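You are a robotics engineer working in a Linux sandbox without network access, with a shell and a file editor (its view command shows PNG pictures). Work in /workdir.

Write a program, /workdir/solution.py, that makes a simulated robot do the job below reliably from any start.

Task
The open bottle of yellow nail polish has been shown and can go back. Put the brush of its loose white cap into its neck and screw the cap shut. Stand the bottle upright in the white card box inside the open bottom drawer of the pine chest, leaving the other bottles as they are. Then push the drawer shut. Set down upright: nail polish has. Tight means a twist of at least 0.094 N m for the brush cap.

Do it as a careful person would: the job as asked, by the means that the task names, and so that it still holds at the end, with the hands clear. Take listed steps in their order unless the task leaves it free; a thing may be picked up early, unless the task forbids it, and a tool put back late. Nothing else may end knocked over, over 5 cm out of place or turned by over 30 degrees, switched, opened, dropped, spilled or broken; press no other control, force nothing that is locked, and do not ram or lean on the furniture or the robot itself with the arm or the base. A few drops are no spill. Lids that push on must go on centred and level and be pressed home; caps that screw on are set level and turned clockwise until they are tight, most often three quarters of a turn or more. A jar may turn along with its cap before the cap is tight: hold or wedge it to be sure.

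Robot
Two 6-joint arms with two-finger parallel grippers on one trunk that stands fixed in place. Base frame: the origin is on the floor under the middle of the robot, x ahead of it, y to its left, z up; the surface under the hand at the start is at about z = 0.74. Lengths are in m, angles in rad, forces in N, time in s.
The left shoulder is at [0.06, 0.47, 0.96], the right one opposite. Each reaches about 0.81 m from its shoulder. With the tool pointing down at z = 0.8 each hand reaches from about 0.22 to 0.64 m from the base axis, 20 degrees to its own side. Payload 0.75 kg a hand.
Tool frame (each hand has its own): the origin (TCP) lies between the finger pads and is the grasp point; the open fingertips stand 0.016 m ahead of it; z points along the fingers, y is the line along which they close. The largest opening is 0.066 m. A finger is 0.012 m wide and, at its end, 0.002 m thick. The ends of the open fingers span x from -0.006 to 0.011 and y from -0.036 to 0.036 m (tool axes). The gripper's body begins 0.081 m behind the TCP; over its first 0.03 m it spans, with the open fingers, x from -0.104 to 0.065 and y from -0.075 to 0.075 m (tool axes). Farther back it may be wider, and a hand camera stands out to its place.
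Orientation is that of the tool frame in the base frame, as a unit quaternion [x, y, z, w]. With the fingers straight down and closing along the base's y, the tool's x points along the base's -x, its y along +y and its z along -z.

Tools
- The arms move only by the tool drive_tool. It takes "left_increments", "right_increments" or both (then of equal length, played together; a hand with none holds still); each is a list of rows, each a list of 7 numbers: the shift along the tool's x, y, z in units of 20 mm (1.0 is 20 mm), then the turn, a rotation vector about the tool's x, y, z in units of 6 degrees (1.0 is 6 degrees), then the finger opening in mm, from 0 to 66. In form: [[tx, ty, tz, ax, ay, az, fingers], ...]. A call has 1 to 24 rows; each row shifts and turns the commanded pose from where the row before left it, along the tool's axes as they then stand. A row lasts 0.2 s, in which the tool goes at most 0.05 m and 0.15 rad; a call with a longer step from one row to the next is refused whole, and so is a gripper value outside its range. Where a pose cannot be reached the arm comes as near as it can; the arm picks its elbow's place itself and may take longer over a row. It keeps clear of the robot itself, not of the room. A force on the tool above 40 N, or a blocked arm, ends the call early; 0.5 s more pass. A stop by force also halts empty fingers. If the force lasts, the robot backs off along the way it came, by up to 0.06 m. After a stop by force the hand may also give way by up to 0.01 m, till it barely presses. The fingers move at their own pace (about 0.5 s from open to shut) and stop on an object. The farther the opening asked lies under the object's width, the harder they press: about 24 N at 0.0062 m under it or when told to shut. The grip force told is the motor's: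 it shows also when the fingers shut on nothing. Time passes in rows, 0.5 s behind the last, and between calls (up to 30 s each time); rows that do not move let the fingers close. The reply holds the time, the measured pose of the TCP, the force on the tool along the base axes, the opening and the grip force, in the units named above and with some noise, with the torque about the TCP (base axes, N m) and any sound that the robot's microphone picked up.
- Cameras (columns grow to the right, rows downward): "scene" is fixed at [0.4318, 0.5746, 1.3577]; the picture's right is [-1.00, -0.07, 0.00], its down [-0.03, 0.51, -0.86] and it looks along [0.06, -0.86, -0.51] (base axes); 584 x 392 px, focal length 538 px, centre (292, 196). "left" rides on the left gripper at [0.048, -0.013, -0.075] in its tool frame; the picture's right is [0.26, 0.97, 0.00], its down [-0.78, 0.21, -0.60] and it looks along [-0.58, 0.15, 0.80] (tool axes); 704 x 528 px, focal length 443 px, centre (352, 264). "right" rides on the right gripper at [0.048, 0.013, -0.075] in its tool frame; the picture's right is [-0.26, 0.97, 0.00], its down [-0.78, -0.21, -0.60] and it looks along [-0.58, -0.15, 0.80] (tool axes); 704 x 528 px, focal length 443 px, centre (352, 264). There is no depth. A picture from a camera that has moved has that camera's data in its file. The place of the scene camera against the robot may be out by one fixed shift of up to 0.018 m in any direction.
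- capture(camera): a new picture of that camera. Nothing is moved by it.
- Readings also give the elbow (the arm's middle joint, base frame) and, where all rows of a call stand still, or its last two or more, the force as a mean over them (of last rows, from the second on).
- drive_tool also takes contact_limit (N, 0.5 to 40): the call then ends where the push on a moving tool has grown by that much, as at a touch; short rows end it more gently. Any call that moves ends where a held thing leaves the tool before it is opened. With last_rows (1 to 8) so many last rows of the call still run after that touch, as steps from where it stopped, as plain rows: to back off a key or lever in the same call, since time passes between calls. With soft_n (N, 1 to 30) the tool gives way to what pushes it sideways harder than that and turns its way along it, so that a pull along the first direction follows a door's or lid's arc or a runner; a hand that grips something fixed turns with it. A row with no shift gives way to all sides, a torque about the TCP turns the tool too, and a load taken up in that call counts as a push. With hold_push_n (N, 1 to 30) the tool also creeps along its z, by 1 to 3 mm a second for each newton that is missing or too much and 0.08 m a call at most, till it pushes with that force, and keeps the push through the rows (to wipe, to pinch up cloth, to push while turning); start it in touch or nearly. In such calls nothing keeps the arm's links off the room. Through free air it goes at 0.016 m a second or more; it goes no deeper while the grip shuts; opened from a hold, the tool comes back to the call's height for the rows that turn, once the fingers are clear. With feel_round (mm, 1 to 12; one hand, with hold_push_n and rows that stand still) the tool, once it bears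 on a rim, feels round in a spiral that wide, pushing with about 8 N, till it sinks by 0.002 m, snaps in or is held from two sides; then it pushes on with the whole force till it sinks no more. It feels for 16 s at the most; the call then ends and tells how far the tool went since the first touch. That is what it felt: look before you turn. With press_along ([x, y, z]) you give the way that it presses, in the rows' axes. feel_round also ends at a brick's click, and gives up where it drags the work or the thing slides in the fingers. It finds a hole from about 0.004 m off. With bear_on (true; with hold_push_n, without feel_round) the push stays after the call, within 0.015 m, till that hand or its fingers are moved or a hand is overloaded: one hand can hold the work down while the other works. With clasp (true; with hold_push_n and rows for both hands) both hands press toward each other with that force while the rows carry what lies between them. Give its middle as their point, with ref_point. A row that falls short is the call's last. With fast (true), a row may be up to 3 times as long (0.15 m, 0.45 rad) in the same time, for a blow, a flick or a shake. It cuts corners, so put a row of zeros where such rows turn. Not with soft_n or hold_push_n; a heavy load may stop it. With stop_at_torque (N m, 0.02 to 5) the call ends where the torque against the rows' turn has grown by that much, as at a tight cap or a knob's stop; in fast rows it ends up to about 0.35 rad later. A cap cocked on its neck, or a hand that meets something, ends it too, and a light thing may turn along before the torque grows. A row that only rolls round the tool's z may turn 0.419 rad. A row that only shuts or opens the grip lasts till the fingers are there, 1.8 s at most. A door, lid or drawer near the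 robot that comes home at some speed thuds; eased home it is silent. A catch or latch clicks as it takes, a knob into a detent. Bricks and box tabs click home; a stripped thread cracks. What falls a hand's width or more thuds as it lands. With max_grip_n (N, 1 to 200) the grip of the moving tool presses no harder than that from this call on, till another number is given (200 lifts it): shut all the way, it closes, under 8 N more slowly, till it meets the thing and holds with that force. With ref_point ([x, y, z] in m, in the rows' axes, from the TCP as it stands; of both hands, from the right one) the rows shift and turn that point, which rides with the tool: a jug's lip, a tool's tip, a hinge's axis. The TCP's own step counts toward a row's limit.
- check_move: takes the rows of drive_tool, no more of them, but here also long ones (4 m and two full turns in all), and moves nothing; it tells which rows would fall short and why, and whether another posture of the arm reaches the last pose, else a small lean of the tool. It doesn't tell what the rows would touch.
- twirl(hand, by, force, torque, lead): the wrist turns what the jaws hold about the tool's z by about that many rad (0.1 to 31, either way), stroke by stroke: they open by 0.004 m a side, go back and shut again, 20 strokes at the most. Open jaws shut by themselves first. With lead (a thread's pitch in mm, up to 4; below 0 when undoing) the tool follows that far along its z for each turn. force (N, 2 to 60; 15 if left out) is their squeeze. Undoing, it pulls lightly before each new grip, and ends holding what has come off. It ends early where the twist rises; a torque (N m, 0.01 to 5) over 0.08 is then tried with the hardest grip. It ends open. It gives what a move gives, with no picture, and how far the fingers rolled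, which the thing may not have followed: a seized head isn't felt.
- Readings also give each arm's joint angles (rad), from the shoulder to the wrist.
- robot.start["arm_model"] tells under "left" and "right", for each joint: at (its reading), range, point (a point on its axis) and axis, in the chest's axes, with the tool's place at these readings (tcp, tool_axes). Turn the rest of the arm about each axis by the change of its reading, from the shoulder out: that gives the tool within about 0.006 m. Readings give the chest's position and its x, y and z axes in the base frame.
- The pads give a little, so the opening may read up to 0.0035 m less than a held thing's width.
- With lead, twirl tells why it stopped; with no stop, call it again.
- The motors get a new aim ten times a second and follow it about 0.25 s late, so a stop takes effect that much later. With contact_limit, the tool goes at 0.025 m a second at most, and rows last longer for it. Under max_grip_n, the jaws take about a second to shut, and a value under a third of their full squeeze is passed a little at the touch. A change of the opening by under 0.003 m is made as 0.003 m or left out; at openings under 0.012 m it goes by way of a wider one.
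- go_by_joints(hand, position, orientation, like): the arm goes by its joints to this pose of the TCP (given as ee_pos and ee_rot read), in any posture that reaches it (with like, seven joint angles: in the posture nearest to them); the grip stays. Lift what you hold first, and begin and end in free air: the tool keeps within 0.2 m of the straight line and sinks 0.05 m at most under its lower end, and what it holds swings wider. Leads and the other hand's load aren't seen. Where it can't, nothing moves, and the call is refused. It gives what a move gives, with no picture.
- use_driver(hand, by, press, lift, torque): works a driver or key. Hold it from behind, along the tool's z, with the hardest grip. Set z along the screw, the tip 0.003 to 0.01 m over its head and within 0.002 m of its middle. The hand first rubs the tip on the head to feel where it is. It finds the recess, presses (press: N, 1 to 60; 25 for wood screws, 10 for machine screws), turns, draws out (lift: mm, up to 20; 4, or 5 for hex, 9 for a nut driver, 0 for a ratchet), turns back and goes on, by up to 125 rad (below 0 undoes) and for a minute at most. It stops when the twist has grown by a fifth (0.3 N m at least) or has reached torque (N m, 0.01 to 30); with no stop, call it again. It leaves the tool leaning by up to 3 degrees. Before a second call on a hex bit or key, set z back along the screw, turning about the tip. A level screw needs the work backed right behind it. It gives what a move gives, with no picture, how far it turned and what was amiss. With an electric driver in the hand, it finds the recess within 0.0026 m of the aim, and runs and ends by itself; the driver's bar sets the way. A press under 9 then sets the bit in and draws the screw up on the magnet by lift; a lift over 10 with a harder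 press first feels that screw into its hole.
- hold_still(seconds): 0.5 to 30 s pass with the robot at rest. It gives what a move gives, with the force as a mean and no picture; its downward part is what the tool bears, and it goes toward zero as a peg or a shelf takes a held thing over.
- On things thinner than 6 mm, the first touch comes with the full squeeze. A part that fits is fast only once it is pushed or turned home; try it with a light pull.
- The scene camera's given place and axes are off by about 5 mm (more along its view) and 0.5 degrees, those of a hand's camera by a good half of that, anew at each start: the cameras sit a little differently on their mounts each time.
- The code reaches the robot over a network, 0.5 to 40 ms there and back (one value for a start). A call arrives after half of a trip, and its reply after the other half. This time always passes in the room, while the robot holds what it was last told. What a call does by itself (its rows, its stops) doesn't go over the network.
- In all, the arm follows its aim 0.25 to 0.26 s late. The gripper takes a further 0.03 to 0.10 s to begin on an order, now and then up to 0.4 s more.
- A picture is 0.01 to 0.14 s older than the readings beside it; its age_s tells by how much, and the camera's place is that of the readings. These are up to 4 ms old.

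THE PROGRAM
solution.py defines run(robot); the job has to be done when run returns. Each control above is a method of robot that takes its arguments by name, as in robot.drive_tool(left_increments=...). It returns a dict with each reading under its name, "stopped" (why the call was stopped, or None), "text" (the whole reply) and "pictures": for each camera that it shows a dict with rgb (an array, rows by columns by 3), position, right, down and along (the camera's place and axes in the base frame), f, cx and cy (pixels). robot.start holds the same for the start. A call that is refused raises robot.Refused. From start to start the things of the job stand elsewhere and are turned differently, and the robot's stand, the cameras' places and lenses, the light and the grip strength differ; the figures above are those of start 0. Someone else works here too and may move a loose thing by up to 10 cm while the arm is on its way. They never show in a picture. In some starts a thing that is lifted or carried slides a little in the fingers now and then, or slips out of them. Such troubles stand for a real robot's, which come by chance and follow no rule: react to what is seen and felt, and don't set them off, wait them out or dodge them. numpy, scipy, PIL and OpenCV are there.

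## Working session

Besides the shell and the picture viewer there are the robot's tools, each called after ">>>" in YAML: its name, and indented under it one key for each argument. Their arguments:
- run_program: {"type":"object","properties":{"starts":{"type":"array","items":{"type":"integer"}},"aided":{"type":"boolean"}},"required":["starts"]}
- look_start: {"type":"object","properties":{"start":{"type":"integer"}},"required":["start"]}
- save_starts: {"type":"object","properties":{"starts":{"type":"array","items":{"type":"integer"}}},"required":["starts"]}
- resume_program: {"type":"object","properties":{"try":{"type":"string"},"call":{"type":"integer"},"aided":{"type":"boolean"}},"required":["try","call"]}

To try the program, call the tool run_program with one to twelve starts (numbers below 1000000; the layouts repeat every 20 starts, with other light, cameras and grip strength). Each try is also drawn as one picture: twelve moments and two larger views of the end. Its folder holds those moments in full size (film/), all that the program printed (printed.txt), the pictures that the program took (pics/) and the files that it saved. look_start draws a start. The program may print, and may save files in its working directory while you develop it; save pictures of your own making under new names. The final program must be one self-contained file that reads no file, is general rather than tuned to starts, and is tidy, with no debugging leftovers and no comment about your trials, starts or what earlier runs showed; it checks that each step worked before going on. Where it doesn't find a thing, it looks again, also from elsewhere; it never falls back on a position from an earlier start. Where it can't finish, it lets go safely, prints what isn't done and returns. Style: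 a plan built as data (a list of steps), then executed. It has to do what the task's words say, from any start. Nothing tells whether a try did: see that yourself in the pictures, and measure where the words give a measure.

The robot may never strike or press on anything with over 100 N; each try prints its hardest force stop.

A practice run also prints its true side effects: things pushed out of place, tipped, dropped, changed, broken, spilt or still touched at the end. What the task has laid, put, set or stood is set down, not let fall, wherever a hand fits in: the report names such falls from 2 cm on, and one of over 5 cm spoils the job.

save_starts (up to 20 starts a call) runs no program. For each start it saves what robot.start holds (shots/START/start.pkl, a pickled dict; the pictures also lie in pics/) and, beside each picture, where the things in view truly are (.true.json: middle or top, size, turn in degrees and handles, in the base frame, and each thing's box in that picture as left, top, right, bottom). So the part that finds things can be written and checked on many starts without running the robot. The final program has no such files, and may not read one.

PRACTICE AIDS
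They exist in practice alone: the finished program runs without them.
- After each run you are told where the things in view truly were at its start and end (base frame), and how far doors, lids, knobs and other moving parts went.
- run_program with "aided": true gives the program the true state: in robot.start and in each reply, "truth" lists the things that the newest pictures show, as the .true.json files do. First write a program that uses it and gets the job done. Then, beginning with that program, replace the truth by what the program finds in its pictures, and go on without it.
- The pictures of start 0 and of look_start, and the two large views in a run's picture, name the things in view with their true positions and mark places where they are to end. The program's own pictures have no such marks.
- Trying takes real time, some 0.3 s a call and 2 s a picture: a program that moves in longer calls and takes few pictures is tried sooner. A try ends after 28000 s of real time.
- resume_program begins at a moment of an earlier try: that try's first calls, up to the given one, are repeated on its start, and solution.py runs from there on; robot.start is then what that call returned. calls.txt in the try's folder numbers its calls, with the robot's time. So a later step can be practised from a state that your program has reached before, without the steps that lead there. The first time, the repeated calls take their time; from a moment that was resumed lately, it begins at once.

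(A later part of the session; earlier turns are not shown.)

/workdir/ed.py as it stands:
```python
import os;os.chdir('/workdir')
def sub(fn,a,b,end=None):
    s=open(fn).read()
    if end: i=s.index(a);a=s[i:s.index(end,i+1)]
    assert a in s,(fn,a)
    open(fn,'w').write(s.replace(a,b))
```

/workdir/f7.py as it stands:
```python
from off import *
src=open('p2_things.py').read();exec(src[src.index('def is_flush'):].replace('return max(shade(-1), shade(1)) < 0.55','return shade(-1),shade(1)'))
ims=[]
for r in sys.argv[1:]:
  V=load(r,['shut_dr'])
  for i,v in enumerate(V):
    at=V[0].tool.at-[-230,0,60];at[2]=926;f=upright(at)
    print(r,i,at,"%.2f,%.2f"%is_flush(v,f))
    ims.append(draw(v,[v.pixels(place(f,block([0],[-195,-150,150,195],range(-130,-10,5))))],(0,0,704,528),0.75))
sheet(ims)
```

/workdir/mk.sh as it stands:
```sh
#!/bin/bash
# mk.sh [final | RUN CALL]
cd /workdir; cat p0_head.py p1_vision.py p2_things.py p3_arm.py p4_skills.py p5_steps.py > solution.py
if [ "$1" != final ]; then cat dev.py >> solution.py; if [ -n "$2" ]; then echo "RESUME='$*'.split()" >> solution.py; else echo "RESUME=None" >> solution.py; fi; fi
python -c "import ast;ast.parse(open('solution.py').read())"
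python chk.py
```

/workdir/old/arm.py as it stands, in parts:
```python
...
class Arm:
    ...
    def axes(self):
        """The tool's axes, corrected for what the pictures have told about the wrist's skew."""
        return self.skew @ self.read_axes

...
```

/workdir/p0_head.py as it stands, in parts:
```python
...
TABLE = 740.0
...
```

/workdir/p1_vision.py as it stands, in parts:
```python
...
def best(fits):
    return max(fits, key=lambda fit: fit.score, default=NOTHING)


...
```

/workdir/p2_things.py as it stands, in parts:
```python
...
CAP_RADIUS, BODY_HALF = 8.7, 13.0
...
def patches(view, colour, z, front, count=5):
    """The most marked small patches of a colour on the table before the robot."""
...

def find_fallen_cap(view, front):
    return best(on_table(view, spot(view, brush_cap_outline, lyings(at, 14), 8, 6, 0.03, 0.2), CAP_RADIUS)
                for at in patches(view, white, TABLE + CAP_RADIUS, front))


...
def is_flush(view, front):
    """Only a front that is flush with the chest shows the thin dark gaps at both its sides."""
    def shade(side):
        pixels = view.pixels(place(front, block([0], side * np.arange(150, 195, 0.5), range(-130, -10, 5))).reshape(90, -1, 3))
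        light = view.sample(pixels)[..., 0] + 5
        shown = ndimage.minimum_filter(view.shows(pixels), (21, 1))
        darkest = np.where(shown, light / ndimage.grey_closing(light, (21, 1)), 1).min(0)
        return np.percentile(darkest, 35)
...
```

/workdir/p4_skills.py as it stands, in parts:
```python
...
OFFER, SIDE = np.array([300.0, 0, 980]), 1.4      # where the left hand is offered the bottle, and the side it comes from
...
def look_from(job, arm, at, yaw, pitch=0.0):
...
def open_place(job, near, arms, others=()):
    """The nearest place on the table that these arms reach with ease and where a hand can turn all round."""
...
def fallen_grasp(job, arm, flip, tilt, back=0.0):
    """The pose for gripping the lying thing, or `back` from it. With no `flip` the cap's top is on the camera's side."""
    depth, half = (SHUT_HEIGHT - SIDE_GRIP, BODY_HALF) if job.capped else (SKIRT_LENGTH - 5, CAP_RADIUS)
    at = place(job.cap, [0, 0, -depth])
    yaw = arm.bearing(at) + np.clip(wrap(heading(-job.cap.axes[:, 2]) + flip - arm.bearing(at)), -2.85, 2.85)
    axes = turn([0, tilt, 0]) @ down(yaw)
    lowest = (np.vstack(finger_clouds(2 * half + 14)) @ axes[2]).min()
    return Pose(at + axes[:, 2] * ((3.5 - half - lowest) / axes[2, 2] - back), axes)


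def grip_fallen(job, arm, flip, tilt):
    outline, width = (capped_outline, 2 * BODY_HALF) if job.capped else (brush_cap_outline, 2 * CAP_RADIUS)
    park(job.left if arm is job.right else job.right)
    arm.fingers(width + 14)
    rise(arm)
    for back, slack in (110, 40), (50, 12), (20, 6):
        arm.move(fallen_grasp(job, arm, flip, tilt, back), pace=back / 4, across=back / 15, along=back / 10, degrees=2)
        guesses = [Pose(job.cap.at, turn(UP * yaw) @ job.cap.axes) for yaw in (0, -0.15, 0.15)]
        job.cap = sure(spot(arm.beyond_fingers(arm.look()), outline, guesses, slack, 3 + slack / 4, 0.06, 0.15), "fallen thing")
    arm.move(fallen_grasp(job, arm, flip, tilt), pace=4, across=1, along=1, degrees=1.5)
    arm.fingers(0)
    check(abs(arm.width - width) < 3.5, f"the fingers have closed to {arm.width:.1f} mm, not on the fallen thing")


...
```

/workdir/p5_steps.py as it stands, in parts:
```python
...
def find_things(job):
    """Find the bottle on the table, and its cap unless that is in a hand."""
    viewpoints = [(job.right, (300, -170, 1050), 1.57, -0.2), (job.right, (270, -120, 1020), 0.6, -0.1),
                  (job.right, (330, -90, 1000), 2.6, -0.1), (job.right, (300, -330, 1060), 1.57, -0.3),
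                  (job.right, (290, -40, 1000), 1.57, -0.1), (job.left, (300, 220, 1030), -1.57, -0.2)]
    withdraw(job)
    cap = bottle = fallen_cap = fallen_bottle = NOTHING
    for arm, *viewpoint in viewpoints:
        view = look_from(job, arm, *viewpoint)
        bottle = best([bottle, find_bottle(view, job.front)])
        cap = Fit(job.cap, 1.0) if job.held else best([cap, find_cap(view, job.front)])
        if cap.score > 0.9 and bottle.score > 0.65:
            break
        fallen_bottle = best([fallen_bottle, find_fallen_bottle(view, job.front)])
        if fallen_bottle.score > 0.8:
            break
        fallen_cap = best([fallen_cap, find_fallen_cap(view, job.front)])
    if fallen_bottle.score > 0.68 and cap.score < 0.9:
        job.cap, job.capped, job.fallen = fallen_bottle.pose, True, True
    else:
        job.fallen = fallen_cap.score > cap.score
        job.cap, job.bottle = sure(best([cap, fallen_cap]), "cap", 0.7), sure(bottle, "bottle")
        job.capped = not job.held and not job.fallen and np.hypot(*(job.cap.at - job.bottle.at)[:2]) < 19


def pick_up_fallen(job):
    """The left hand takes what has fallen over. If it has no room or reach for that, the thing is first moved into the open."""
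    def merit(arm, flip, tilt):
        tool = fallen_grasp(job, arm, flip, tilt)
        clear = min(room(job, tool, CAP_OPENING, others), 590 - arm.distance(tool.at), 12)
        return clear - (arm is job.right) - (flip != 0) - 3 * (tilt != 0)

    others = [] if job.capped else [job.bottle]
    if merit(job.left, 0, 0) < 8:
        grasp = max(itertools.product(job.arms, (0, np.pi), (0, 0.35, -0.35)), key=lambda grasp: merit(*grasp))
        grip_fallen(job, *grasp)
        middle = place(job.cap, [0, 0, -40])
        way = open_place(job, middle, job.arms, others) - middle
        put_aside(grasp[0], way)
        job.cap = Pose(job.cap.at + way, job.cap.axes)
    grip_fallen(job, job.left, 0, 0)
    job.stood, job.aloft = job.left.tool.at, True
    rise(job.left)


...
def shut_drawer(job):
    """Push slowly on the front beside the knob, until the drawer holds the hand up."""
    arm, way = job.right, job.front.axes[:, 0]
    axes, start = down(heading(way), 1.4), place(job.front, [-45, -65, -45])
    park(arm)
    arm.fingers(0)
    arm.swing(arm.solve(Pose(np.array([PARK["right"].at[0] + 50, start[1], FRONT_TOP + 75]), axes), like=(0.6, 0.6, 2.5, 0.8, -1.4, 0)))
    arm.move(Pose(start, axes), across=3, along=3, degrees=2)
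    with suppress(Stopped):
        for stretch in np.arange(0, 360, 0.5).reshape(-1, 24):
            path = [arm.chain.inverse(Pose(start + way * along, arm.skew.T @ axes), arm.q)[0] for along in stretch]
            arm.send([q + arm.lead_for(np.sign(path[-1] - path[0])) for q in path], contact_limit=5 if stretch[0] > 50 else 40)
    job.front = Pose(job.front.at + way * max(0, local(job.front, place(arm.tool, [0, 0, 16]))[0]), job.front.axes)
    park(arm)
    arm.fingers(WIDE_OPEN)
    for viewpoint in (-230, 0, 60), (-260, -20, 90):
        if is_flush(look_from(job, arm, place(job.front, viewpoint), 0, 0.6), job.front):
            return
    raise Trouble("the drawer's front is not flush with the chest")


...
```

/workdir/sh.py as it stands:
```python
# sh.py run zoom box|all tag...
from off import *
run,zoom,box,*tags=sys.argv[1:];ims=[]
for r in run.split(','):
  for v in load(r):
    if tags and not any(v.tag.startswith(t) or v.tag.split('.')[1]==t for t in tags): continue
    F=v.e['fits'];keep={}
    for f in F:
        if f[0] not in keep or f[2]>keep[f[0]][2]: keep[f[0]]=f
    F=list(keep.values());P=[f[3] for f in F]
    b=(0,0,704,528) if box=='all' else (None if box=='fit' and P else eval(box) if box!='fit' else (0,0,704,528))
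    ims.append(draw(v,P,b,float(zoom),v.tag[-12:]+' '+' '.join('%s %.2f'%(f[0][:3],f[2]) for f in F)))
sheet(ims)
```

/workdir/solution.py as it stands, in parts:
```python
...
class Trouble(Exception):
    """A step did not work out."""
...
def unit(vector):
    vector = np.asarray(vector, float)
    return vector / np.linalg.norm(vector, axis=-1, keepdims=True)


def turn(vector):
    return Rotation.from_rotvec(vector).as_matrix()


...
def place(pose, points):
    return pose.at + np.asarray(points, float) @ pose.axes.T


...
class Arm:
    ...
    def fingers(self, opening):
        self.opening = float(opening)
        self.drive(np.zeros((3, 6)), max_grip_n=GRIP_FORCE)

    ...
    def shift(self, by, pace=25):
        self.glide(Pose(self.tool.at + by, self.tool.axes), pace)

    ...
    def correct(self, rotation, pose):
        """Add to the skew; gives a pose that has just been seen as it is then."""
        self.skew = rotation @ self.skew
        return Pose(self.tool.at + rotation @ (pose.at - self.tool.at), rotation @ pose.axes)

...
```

View /workdir/v/a.png

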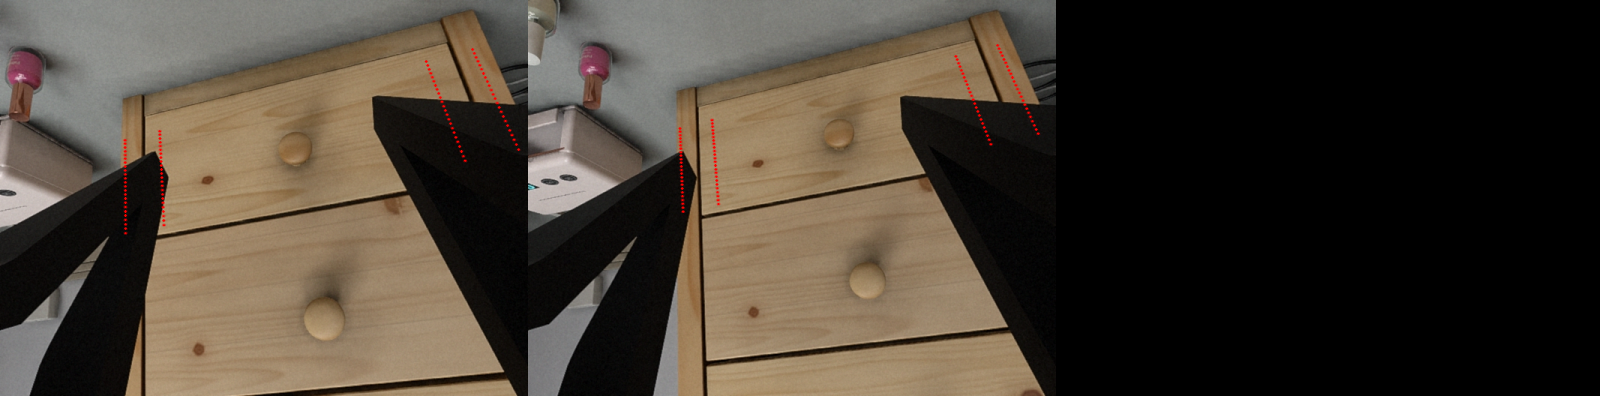

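```bash
cd /workdir && cat > e.py <<'E'
from ed import *
sub('p5_steps.py','''    for viewpoint in (-230, 0, 60), (-260, -20, 90):
        if is_flush(look_from(job, arm, place(job.front, viewpoint), 0, 0.6), job.front):''','''    for viewpoint, pitch in ((-260, -20, 90), 0.65), ((-280, -10, 60), 0.8):
        if is_flush(look_from(job, arm, place(job.front, viewpoint), 0, pitch), job.front):''')
sub('p2_things.py','range(-130, -10, 5)','range(-140, -50, 5)')
sub('p4_skills.py','''0.06, 0.15), "fallen thing")
''','''0.06, 0.15), "fallen thing")
        axis = job.cap.axes[:, 2]
        job.cap = arm.correct(turn(np.cross(axis, unit(axis * [1, 1, 0]))), job.cap)
''')
sub('p5_steps.py','- 3 * (tilt != 0)','- 8 * abs(tilt)')
sub('p5_steps.py','(0, 0.35, -0.35)','(0, 0.3, -0.3, 0.55)')
sub('p5_steps.py','way = open_place(job, middle, job.arms, others) - middle','way = open_place(job, np.array([*OFFER[:2], middle[2]]), job.arms, others) - middle')
E
python e.py; grep -n "^== " runs/031_start109/dev.txt | head -8; ./mk.sh 031_start109 $(grep "^== 6" runs/031_start109/dev.txt | head -1 | sed 's/.*call \([0-9]*\).*/\1/'); cat >> solution.py <<'E'
_ins=PLAN[8].act;DROP=[1]
def ins(job):
    if DROP:
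        DROP.pop();a=job.worker;a.shift(np.array([-30.,-30,0]));a.fingers(40);raise Trouble('test drop')
    return _ins(job)
PLAN[8]=PLAN[8]._replace(act=ins)
PLAN=PLAN[:12]
E
tail -9 solution.py | head -2
```

```text
1:== 0 get the hands ready: call 0 t 0
6:== 1 find the drawer: call 10 t 13.0
16:== 2 find a place in the card box: call 19 t 23.7
31:== 3 find the bottle and its cap: call 22 t 26.9
42:== 4 bring the bottle within reach: call 28 t 38.1
43:== 5 pick up the cap: call 28 t 38.1
57:== 6 put the brush into the neck: call 56 t 73.9
85:== 7 set the cap on the neck: call 76 t 99.6
    finally: pickle.dump(LOG,open('log.pkl','wb'));print('END call',NCALL[0],'t',CLOCK[0])
RESUME='031_start109 56'.split()
```

>>> resume_program:
  try: "031_start109"
  call: 56
  aided: true

```text
start 109: the program ran to its end; ended at 298 s after 147 calls; force stops 0; side effects: polish lemon/cap is still touched; picture: runs/036_start109/film.png
truly, at the start (base frame, m): nail polish bottle middle [0.261, -0.003, 0.765], turned 45.0 degrees; white card box top [0.535, -0.202, 0.802], turned -93.0 degrees; bottom drawer middle [0.643, -0.248, 0.831], slid to 0.253 (shut 0.0, open 0.27); brush cap middle [0.33, 0.0, 0.769], turned -90.0 degrees; swatch plate middle [0.45, 0.04, 0.745], turned -90.0 degrees; brush cap middle [0.517, -0.279, 0.84], turned -94.0 degrees; brush cap middle [0.552, -0.125, 0.84], turned -94.0 degrees; brush cap middle [0.545, -0.271, 0.84], turned -94.0 degrees; buffing block middle [0.53, 0.04, 0.752], turned -86.0 degrees; nail polish bottle middle [0.517, -0.279, 0.827], turned -94.0 degrees; brush cap middle [0.545, -0.362, 0.836], turned -60.0 degrees; brush cap middle [0.592, -0.266, 0.843], turned -98.0 degrees; nail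 polish bottle middle [0.545, -0.271, 0.827], turned -94.0 degrees; brush cap middle [0.581, -0.319, 0.833], turned -120.0 degrees; brush cap middle [0.589, -0.294, 0.833], turned -50.0 degrees; brush cap middle [0.595, -0.211, 0.843], turned -80.0 degrees
truly, at the end (base frame, m): nail polish bottle middle [0.26, -0.005, 0.765], turned 37.0 degrees; white card box top [0.535, -0.202, 0.802], turned -93.0 degrees; bottom drawer middle [0.643, -0.248, 0.831], slid to 0.253 (shut 0.0, open 0.27); brush cap middle [0.26, -0.005, 0.779], turned 47.0 degrees; swatch plate middle [0.45, 0.04, 0.745], turned -90.0 degrees; buffing block middle [0.53, 0.04, 0.752], turned -86.0 degrees; brush cap middle [0.552, -0.125, 0.84], turned -94.0 degrees; card box middle [0.535, -0.202, 0.818], turned -93.0 degrees; nail polish bottle middle [0.517, -0.279, 0.827], turned -94.0 degrees; brush cap middle [0.601, -0.153, 0.843], turned -105.0 degrees; brush cap middle [0.616, -0.122, 0.843], turned -70.0 degrees; brush cap middle [0.517, -0.279, 0.84], turned -94.0 degrees; nail dryer middle [0.572, 0.24, 0.802], turned -90.0 degrees; nail polish bottle middle [0.545, -0.271, 0.827], turned -94.0 degrees; nail polish bottle middle [0.611, -0.182, 0.824], turned -85.0 degrees; brush cap middle [0.545, -0.271, 0.84], turned -94.0 degrees
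truly, parts that move: bottom drawer slides from 0 (shut) to 270 (open) mm: 253 at the start, 253 to 253 on the way, 253 at the end; mix key slides from 0 (shut) to 2 (open) mm: -0 at the start, -0 to -0 on the way, -0 at the end; dryer fan turns from 0 (shut) to 360 (open) degrees: 0 at the start, 0 to 0 on the way, 0 at the end; nail dryer switch turns from -11 (shut) to 11 (open) degrees: -11 at the start, -11 to -11 on the way, -11 at the end
Could not put the brush into the neck: test drop
The bottle is shut tight and stands in the card box, and the drawer is shut.
END call 203 t 298.4
```

```bash
cd /workdir && cat > lc.sh <<'E'
#!/bin/bash
# compact log without pushes, rolls and finder noise
sed 's/skew.*F \[/F[/; s/  */ /g; s/\[ /[/g' runs/$1/dev.txt | grep -v "^ push\|^ roll\|^ box\|^ settle 0" | sed 's/\] \[-[0-9 -]*\]$/]/' | cut -c1-150 | awk '/^== 3 /{f=1} /^== ([4-9]|1[0-9]) /{f=0} !(f && /^ (cap|bottle|brush|lying) 0\.[0-5]/)'
E
chmod +x lc.sh; ./lc.sh 036_start109 | head -120; python sh.py 036_start109 0.55 all find pick_up_f hand_o
```

```text
Could not put the brush into the neck: test drop
== 3 find the bottle and its cap: call 60 t 78.9
 look 0 call 65 r [299.8 -170.8 1049.5] yaw 90 w 39.8 F[-2. -2.8 -2.4] Tz 0.03 G 0 | B[261 -3 765] y45.0 t0 C[339 -20 749] y89.0 t91
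 bottle 0.96 [255.8 4.9 736.1] rel [-234.8 44.9 271.8] lean 1.0 yaw 44
 cap 0.69 [257.9 -8.6 804.8] rel [-207.8 42.6 207.2] lean 2.1 yaw -0
 brush 0.82 [364.7 -7.4 741.1] rel [-221.7 -64.1 269.8] lean 88.5 yaw -1
 brush 0.78 [259. 22.9 749.8] rel [-249.6 41.6 254.8] lean 89.8 yaw 47
 brush 0.61 [540. 162.7 756.7] rel [-385.1 -239.6 221.1] lean 89.9 yaw -17
 look 1 call 68 r [268.6 -120.4 1014.7] yaw 34 w 39.8 F[-4. -5.3 -6.1] Tz -0.02 G 0 | B[261 -3 765] y45.0 t0 C[339 -20 749] y89.0 t91
 bottle 0.95 [255.1 4.7 738.4] rel [-90.6 111.7 267.4] lean 0.2 yaw 45
 brush 0.65 [441. 50.1 747.4] rel [-267.5 44.3 238.1] lean 90.3 yaw 81
 brush 0.73 [370.9 -11.3 746.6] rel [-175.8 33.1 249.5] lean 90.0 yaw -56
 look 2 call 71 r [330.7 -89.3 997. ] yaw 149 w 39.8 F[3. 3.7 1.6] Tz -0.05 G 0 | B[261 -3 765] y45.0 t0 C[339 -20 749] y89.0 t91
 bottle 0.89 [255.2 5.2 737.9] rel [-139.3 -43.3 245.9] lean 1.5 yaw 45
 cap 0.60 [354. -19.4 775.4] rel [-38.5 -72.9 218.5] lean 2.1 yaw 0
 brush 0.78 [362.4 -10.8 751. ] rel [-38.3 -84.7 243. ] lean 90.4 yaw -174
 look 3 call 74 r [298.4 -331.3 1061.4] yaw 90 w 39.8 F[0. -0.3 -0.8] Tz 0.02 G 0 | B[261 -3 765] y45.0 t0
 bottle 0.94 [258.7 3.6 735.7] rel [-415.8 44.9 211.8] lean 0.7 yaw 49
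 cap 0.61 [433.8 26.2 795.8] rel [-421.4 -130.6 148.8] lean 0.3 yaw 0
 brush 0.66 [367.3 -8.4 743.9] rel [-403. -63.8 208.1] lean 88.7 yaw -3
 look 4 call 77 r [289.4 -39.7 998. ] yaw 90 w 39.8 F[-3.5 -5.3 -3.6] Tz -0.03 G 0 | B[261 -3 765] y45.0 t0 C[339 -20 749] y89.0 t91
 bottle 0.84 [253.7 4. 738.3] rel [-70.5 35. 253.9] lean 0.3 yaw 47
 cap 0.61 [346.5 -18.6 781.3] rel [-43.4 -57.6 213.2] lean 2.1 yaw -0
 brush 0.65 [449.2 13.4 747.5] rel [-78.5 -160.5 243.3] lean 90.2 yaw 78
 brush 0.67 [362.6 -10.6 744.7] rel [-55.1 -73.8 248.7] lean 89.2 yaw 2
 brush 0.65 [484.2 235.8 743.6] rel [-300. -195.9 224. ] lean 90.0 yaw 70
 look 5 call 83 l [299.7 220. 1026.4] yaw -90 w 66.0 F[2.1 -2.5 -1.1] Tz 0.05 G 0 | B[261 -3 765] y45.0 t0
 bottle 0.95 [262.1 24.3 734.2] rel [-252.8 -35.4 244.8] lean 0.7 yaw 47
 brush 0.87 [367.6 0.1 740.4] rel [-275. 70.1 232.9] lean 87.6 yaw -2
== 4 pick up what has fallen over: call 83 t 118.4
 look 6 call 87 l [341.2 7.4 862.6] yaw 179 w 30.9 F[2.6 -3.1 1.7] Tz -0.03 G 0 | B[261 -3 765] y45.0 t0 C[339 -20 749] y89.0 t91
 brush 0.75 [374.4 -12.3 750.2] rel [34.3 20. 112. ] lean 89.1 yaw 32
 look 7 call 90 l [349.9 -9.6 807.5] yaw 175 w 30.9 F[1.9 -2.8 0.4] Tz 0.00 G 0 | B[261 -3 765] y45.0 t0 C[339 -20 749] y89.0 t91
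 brush 0.66 [371. -15.3 747.7] rel [21.3 4.2 59.8] lean 87.9 yaw 34
 settle 4 [0.7 -2.4 3.5] -> [-0.5 0.1 -0.9]
 look 8 call 97 l [346.7 -13.4 778.7] yaw 175 w 30.9 F[-2.3 4.5 -0.3] Tz -0.04 G 0 | B[261 -3 765] y45.0 t0 C[339 -20 749] y89.0 t91
 brush 0.67 [365.2 -19.1 740. ] rel [19. 4.3 38.7] lean 90.1 yaw 88
 settle 10 [-1.3 -1.3 -4.8] -> [-1.4 -0.1 -4.9]
== 5 bring it upright: call 110 t 159.1
 settle 1 [0.6 1.4 9.5] -> [-1.3 0.5 2.4]
 look 9 call 120 r [313.5 -15.2 1069.7] yaw 132 w 43.7 F[-0.4 -1.9 1.3] Tz -0.03 G 0 | B[261 -3 765] y45.0 t0 C[319 4 955] y52.0 t5
 cap 0.92 [314.5 9.7 985.8] rel [-16. -11.8 85.3] lean 4.6 yaw -0
 settle 1 [1.4 1.3 5.7] -> [-0.4 -0.3 2. ]
 look 10 call 124 r [313.6 -15.1 1069.4] yaw 132 w 43.7 F[2. 2.9 3.1] Tz 0.02 G 0 | B[261 -3 765] y45.0 t0 C[307 -7 946] y51.0 t0
 cap 0.91 [301. -0.4 976.8] rel [-17.3 5.7 92.8] lean 0.6 yaw 0
 look 11 call 127 r [300.7 -0.1 1018.5] yaw 132 w 43.7 F[0.1 1.4 1.8] Tz 0.02 G 0 | B[261 -3 765] y45.0 t0 C[308 -7 947] y51.0 t0
 cap 0.90 [300.9 -0.5 976.6] rel [0.4 0.2 41.9] lean 0.5 yaw 0
 look 12 call 130 r [300.6 -0.5 980. ] yaw 132 w 43.7 F[-2.7 -2.7 -1. ] Tz -0.06 G 0 | B[261 -3 765] y45.0 t0 C[308 -7 945] y51.0 t1
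 cap 0.83 [301.2 -0.5 975.9] rel [0.4 -0.5 4.1] lean 1.0 yaw 0
== 6 bring the bottle within reach: call 135 t 207.2
== 8 put the brush into the neck: call 135 t 207.2
 look 13 call 138 r [256.8 2.1 866. ] yaw 88 w 16.4 F[-3.8 -6.8 0.8] Tz -0.03 G 22 | B[261 -3 765] y45.0 t0 C[264 -6 832] y8.0 t1
 cap 0.88 [257. 2.1 861.3] rel [-0. -0.2 4.7] lean 0.6 yaw -44
 bottle 0.94 [254.1 4.3 740.4] rel [-2.5 3.3 125.6] lean 0.4 yaw 45
 settle 1 [-2.3 2.8 -0.5] -> [-0.3 1.5 -0.7]
 look 14 call 141 r [254.8 3.4 866.2] yaw 88 w 16.4 F[0.2 2. 1.1] Tz 0.04 G 22 | B[261 -3 765] y45.0 t0 C[261 -4 832] y8.0 t1
 cap 0.89 [254.9 3.4 861.6] rel [0. -0.2 4.6] lean 0.6 yaw -44
 bottle 0.94 [255. 4.9 740.7] rel [-0.6 -0.6 125.5] lean 0.2 yaw 135
 gate 58.4 [0. -1. 12.5] miss [-1.6 -4.7]
 settle 4 [0.4 1.8 0.7] -> [0.1 -0. -0.1]
 look 15 call 148 r [255.4 6.1 856.4] yaw 88 w 16.4 F[-4.5 -8.6 0.4] Tz -0.03 G 22 | B[261 -3 765] y45.0 t0 C[262 -2 822] y8.0 t0
 cap 0.90 [255.6 6.2 851.6] rel [-0.1 -0.2 4.8] lean 0.1 yaw -44
 bottle 0.94 [254.9 4.8 740.9] rel [1. -0.1 115.5] lean 0.0 yaw 135
 gate 58.4 [0.8 1.3 2.3] miss [0.5 0.6]
 settle 1 [-0.3 -0.6 0.2] -> [-0.1 -0. 0.1]
 look 16 call 151 r [255.3 5.7 856.6] yaw 88 w 16.4 F[-2.5 -7.8 0.3] Tz -0.02 G 22 | B[261 -3 765] y45.0 t0 C[262 -2 822] y8.0 t0
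 cap 0.90 [255.4 5.7 852. ] rel [0. -0.2 4.6] lean 0.1 yaw -44
 bottle 0.92 [255.1 5. 740.4] rel [0.2 -0.4 116.2] lean 0.1 yaw 135
 gate 58.4 [0.4 0.6 3.2] miss [0. -0.4]
 look 17 call 154 r [255. 4.7 848.3] yaw 88 w 16.4 F[2.1 4.1 1.2] Tz -0.04 G 23 | B[261 -3 765] y45.0 t0 C[261 -4 814] y8.0 t1
 cap 0.87 [255.1 4.6 843.7] rel [0. -0.2 4.6] lean 0.8 yaw -44
 bottle 0.94 [255.2 5. 740. ] rel [-2.1 -1.2 108.2] lean 0.1 yaw 135
 gate dipped 58.4 [-0.3 -1.2 -4.7]
 gate 47.4 [-0.2 -1. 6.3] miss [-1. -3.]
 settle 8 [0.3 1.1 -3.7] -> [0.1 0.1 0.8]
 look 18 call 164 r [255.3 5.9 843.9] yaw 88 w 16.4 F[-2.9 -6. 0.4] Tz -0.03 G 22 | B[261 -3 765] y45.0 t0 C[261 -2 809] y8.0 t0
 cap 0.89 [255.5 6. 839.2] rel [-0.1 -0.2 4.7] lean 0.1 yaw -44
 bottle 0.94 [255.1 5. 740.3] rel [0.6 -0.3 103.6] lean 0.1 yaw 135
 gate 47.4 [0.5 0.9 1.5] miss [0.3 0.4]
 look 19 call 167 r [255.2 5.8 839.7] yaw 88 w 16.4 F[0.1 -1.6 -0.2] Tz -0.02 G 22 | B[261 -3 765] y45.0 t0 C[261 -2 805] y8.0 t0
 cap 0.88 [255.4 5.8 835.1] rel [-0. -0.2 4.6] lean 0.2 yaw -44
 bottle 0.95 [255. 5. 740.3] rel [0.2 -0.4 99.4] lean 0.1 yaw 135
 gate dipped 47.4 [0.3 0.6 -2.7]
== 9 set the cap on the neck: call 167 t 245.8
 gate 27.65 [0.4 0.7 17.1] miss [0.4 0.7]
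 settle 10 [-0.7 -0.9 1.7] -> [-0.8 -1.1 -0.6]
 look 20 call 180 r [255.5 6. 825.6] yaw 87 w 16.4 F[3.8 9.3 1.3] Tz 0.01 G 22 | B[261 -3 765] y45.0 t0 C[261 -2 791] y8.0 t0
 cap 0.83 [255.7 5.9 821. ] rel [0. -0.2 4.6] lean 0.3 yaw -45
 bottle 0.88 [255.2 4.8 740.7] rel [0.4 -0. 84.9] lean 0.1 yaw 135
 gate 27.65 [0.6 1. 2.7] miss [0.6 1. ]
 settle 7 [-0.5 -1.2 -0.2] -> [-0.3 -0.2 -0.7]
 look 21 call 189 r [255.3 5.1 826.1] yaw 87 w 16.4 F[-0.4 -1.5 0.3] Tz -0.06 G 22 | B[261 -3 765] y45.0 t0 C[261 -3 792] y8.0 t1
 cap 0.82 [255.5 5.1 821.4] rel [-0.1 -0.2 4.7] lean 0.8 yaw -45
 bottle 0.91 [255.3 4.9 740.4] rel [-1.1 -0.2 85.7] lean 0.1 yaw 135
 gate 27.65 [0.4 -0.1 3.4] miss [0.4 -0.1]
 gate drop [0.4 -0.1 3.4]
 look 22 call 192 r [255.4 5.2 826.2] yaw 87 w 44.2 F[-1.3 -2.1 -1.1] Tz -0.00 G 0 | B[261 -3 765] y45.0 t0 C[261 -3 781] y8.0 t0
 cap 0.90 [255.1 4.6 811. ] rel [0.4 0.3 15.2] lean 0.6 yaw -0
 bottle 0.87 [255.3 4.9 740.5] rel [-1. -0.1 85.7] lean 0.1 yaw 135
== 10 make room around the bottle: call 192 t 275.9
== 11 screw the cap down: call 192 t 275.9
 settle 1 [0.3 0.5 -0.1] -> [0.2 0.2 -0.3]
 look 23 call 196 r [254.9 4.5 801.3] yaw -132 w 44.2 F[-0.1 1.4 -0.2] Tz -0.01 G 0 | B[261 -3 765] y45.0 t0 C[261 -3 781] y8.0 t0
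 cap 0.95 [254.5 4. 811.2] rel [-0.6 0. -9.9] lean 0.9 yaw -0
 look 24 call 203 r [253.8 2.7 798.9] yaw -93 w 16.4 F[-2.4 -4.2 0. ] Tz -0.04 G 22 | B[260 -5 765] y37.0 t0 C[260 -5 779] y47.0 t0
 cap 0.82 [253.5 2. 808.9] rel [-0.8 -0.3 -10. ] lean 0.5 yaw 39
 bottle 0.92 [253.9 2.9 740.8] rel [0.5 0.1 58.1] lean 0.3 yaw 37
The bottle is shut tight and stands in the card box, and the drawer is shut.
END call 203 t 298.4
```

View /workdir/v/a.png

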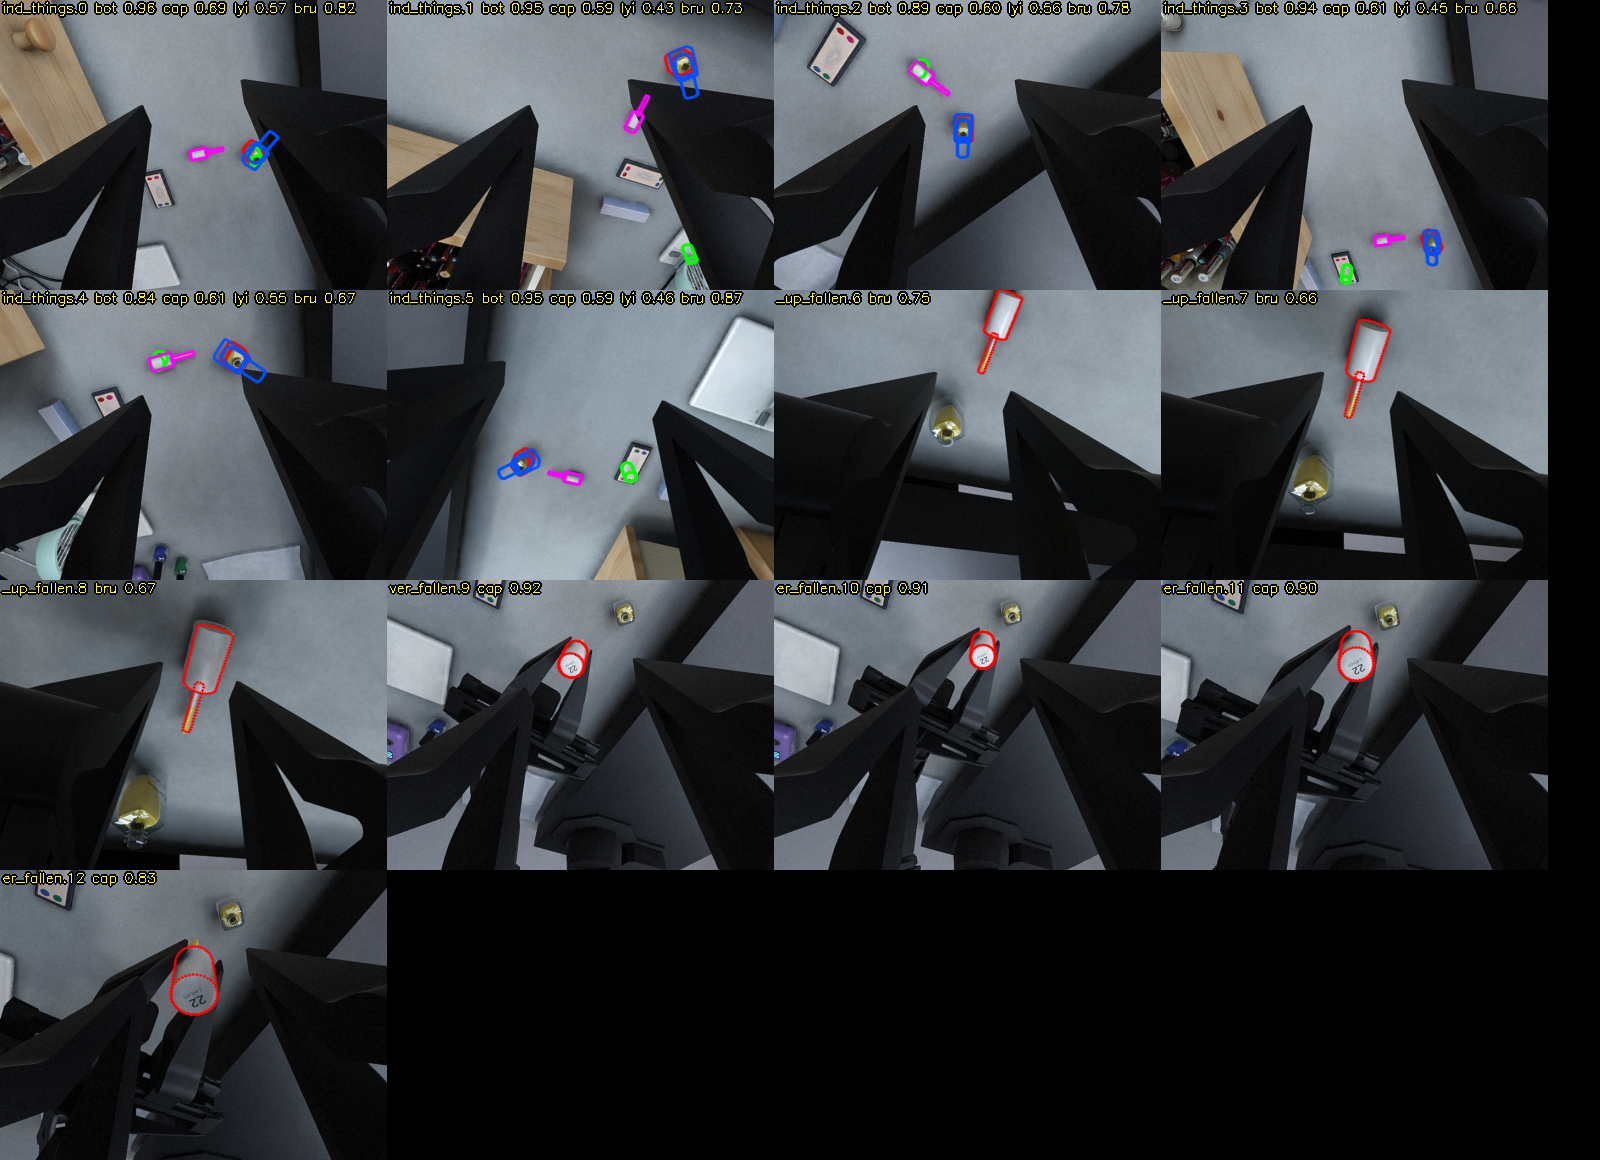

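```bash
cd /workdir && cat > e.py <<'E'
from ed import *
sub('p4_skills.py','''    at = place(job.cap, [0, 0, -depth])
    yaw =''','''    at = np.maximum(place(job.cap, [0, 0, -depth]), [-np.inf, -np.inf, TABLE + half - 2])
    yaw =''')
sub('p2_things.py','def find_fallen_cap(view, front):','def find_fallen_cap(view, front, bottle):')
sub('p2_things.py','for at in patches(view, white, TABLE + CAP_RADIUS, front))','for at in patches(view, white, TABLE + CAP_RADIUS, front) if np.linalg.norm(at - bottle.at) > 30)')
sub('p5_steps.py','''        fallen_cap = best([fallen_cap, find_fallen_cap(view, job.front)])
''','''        if bottle.score > 0.65:
            fallen_cap = best([fallen_cap, find_fallen_cap(view, job.front, bottle.pose)])
''')
E
python e.py; ./mk.sh
```

```text
(no output)
```

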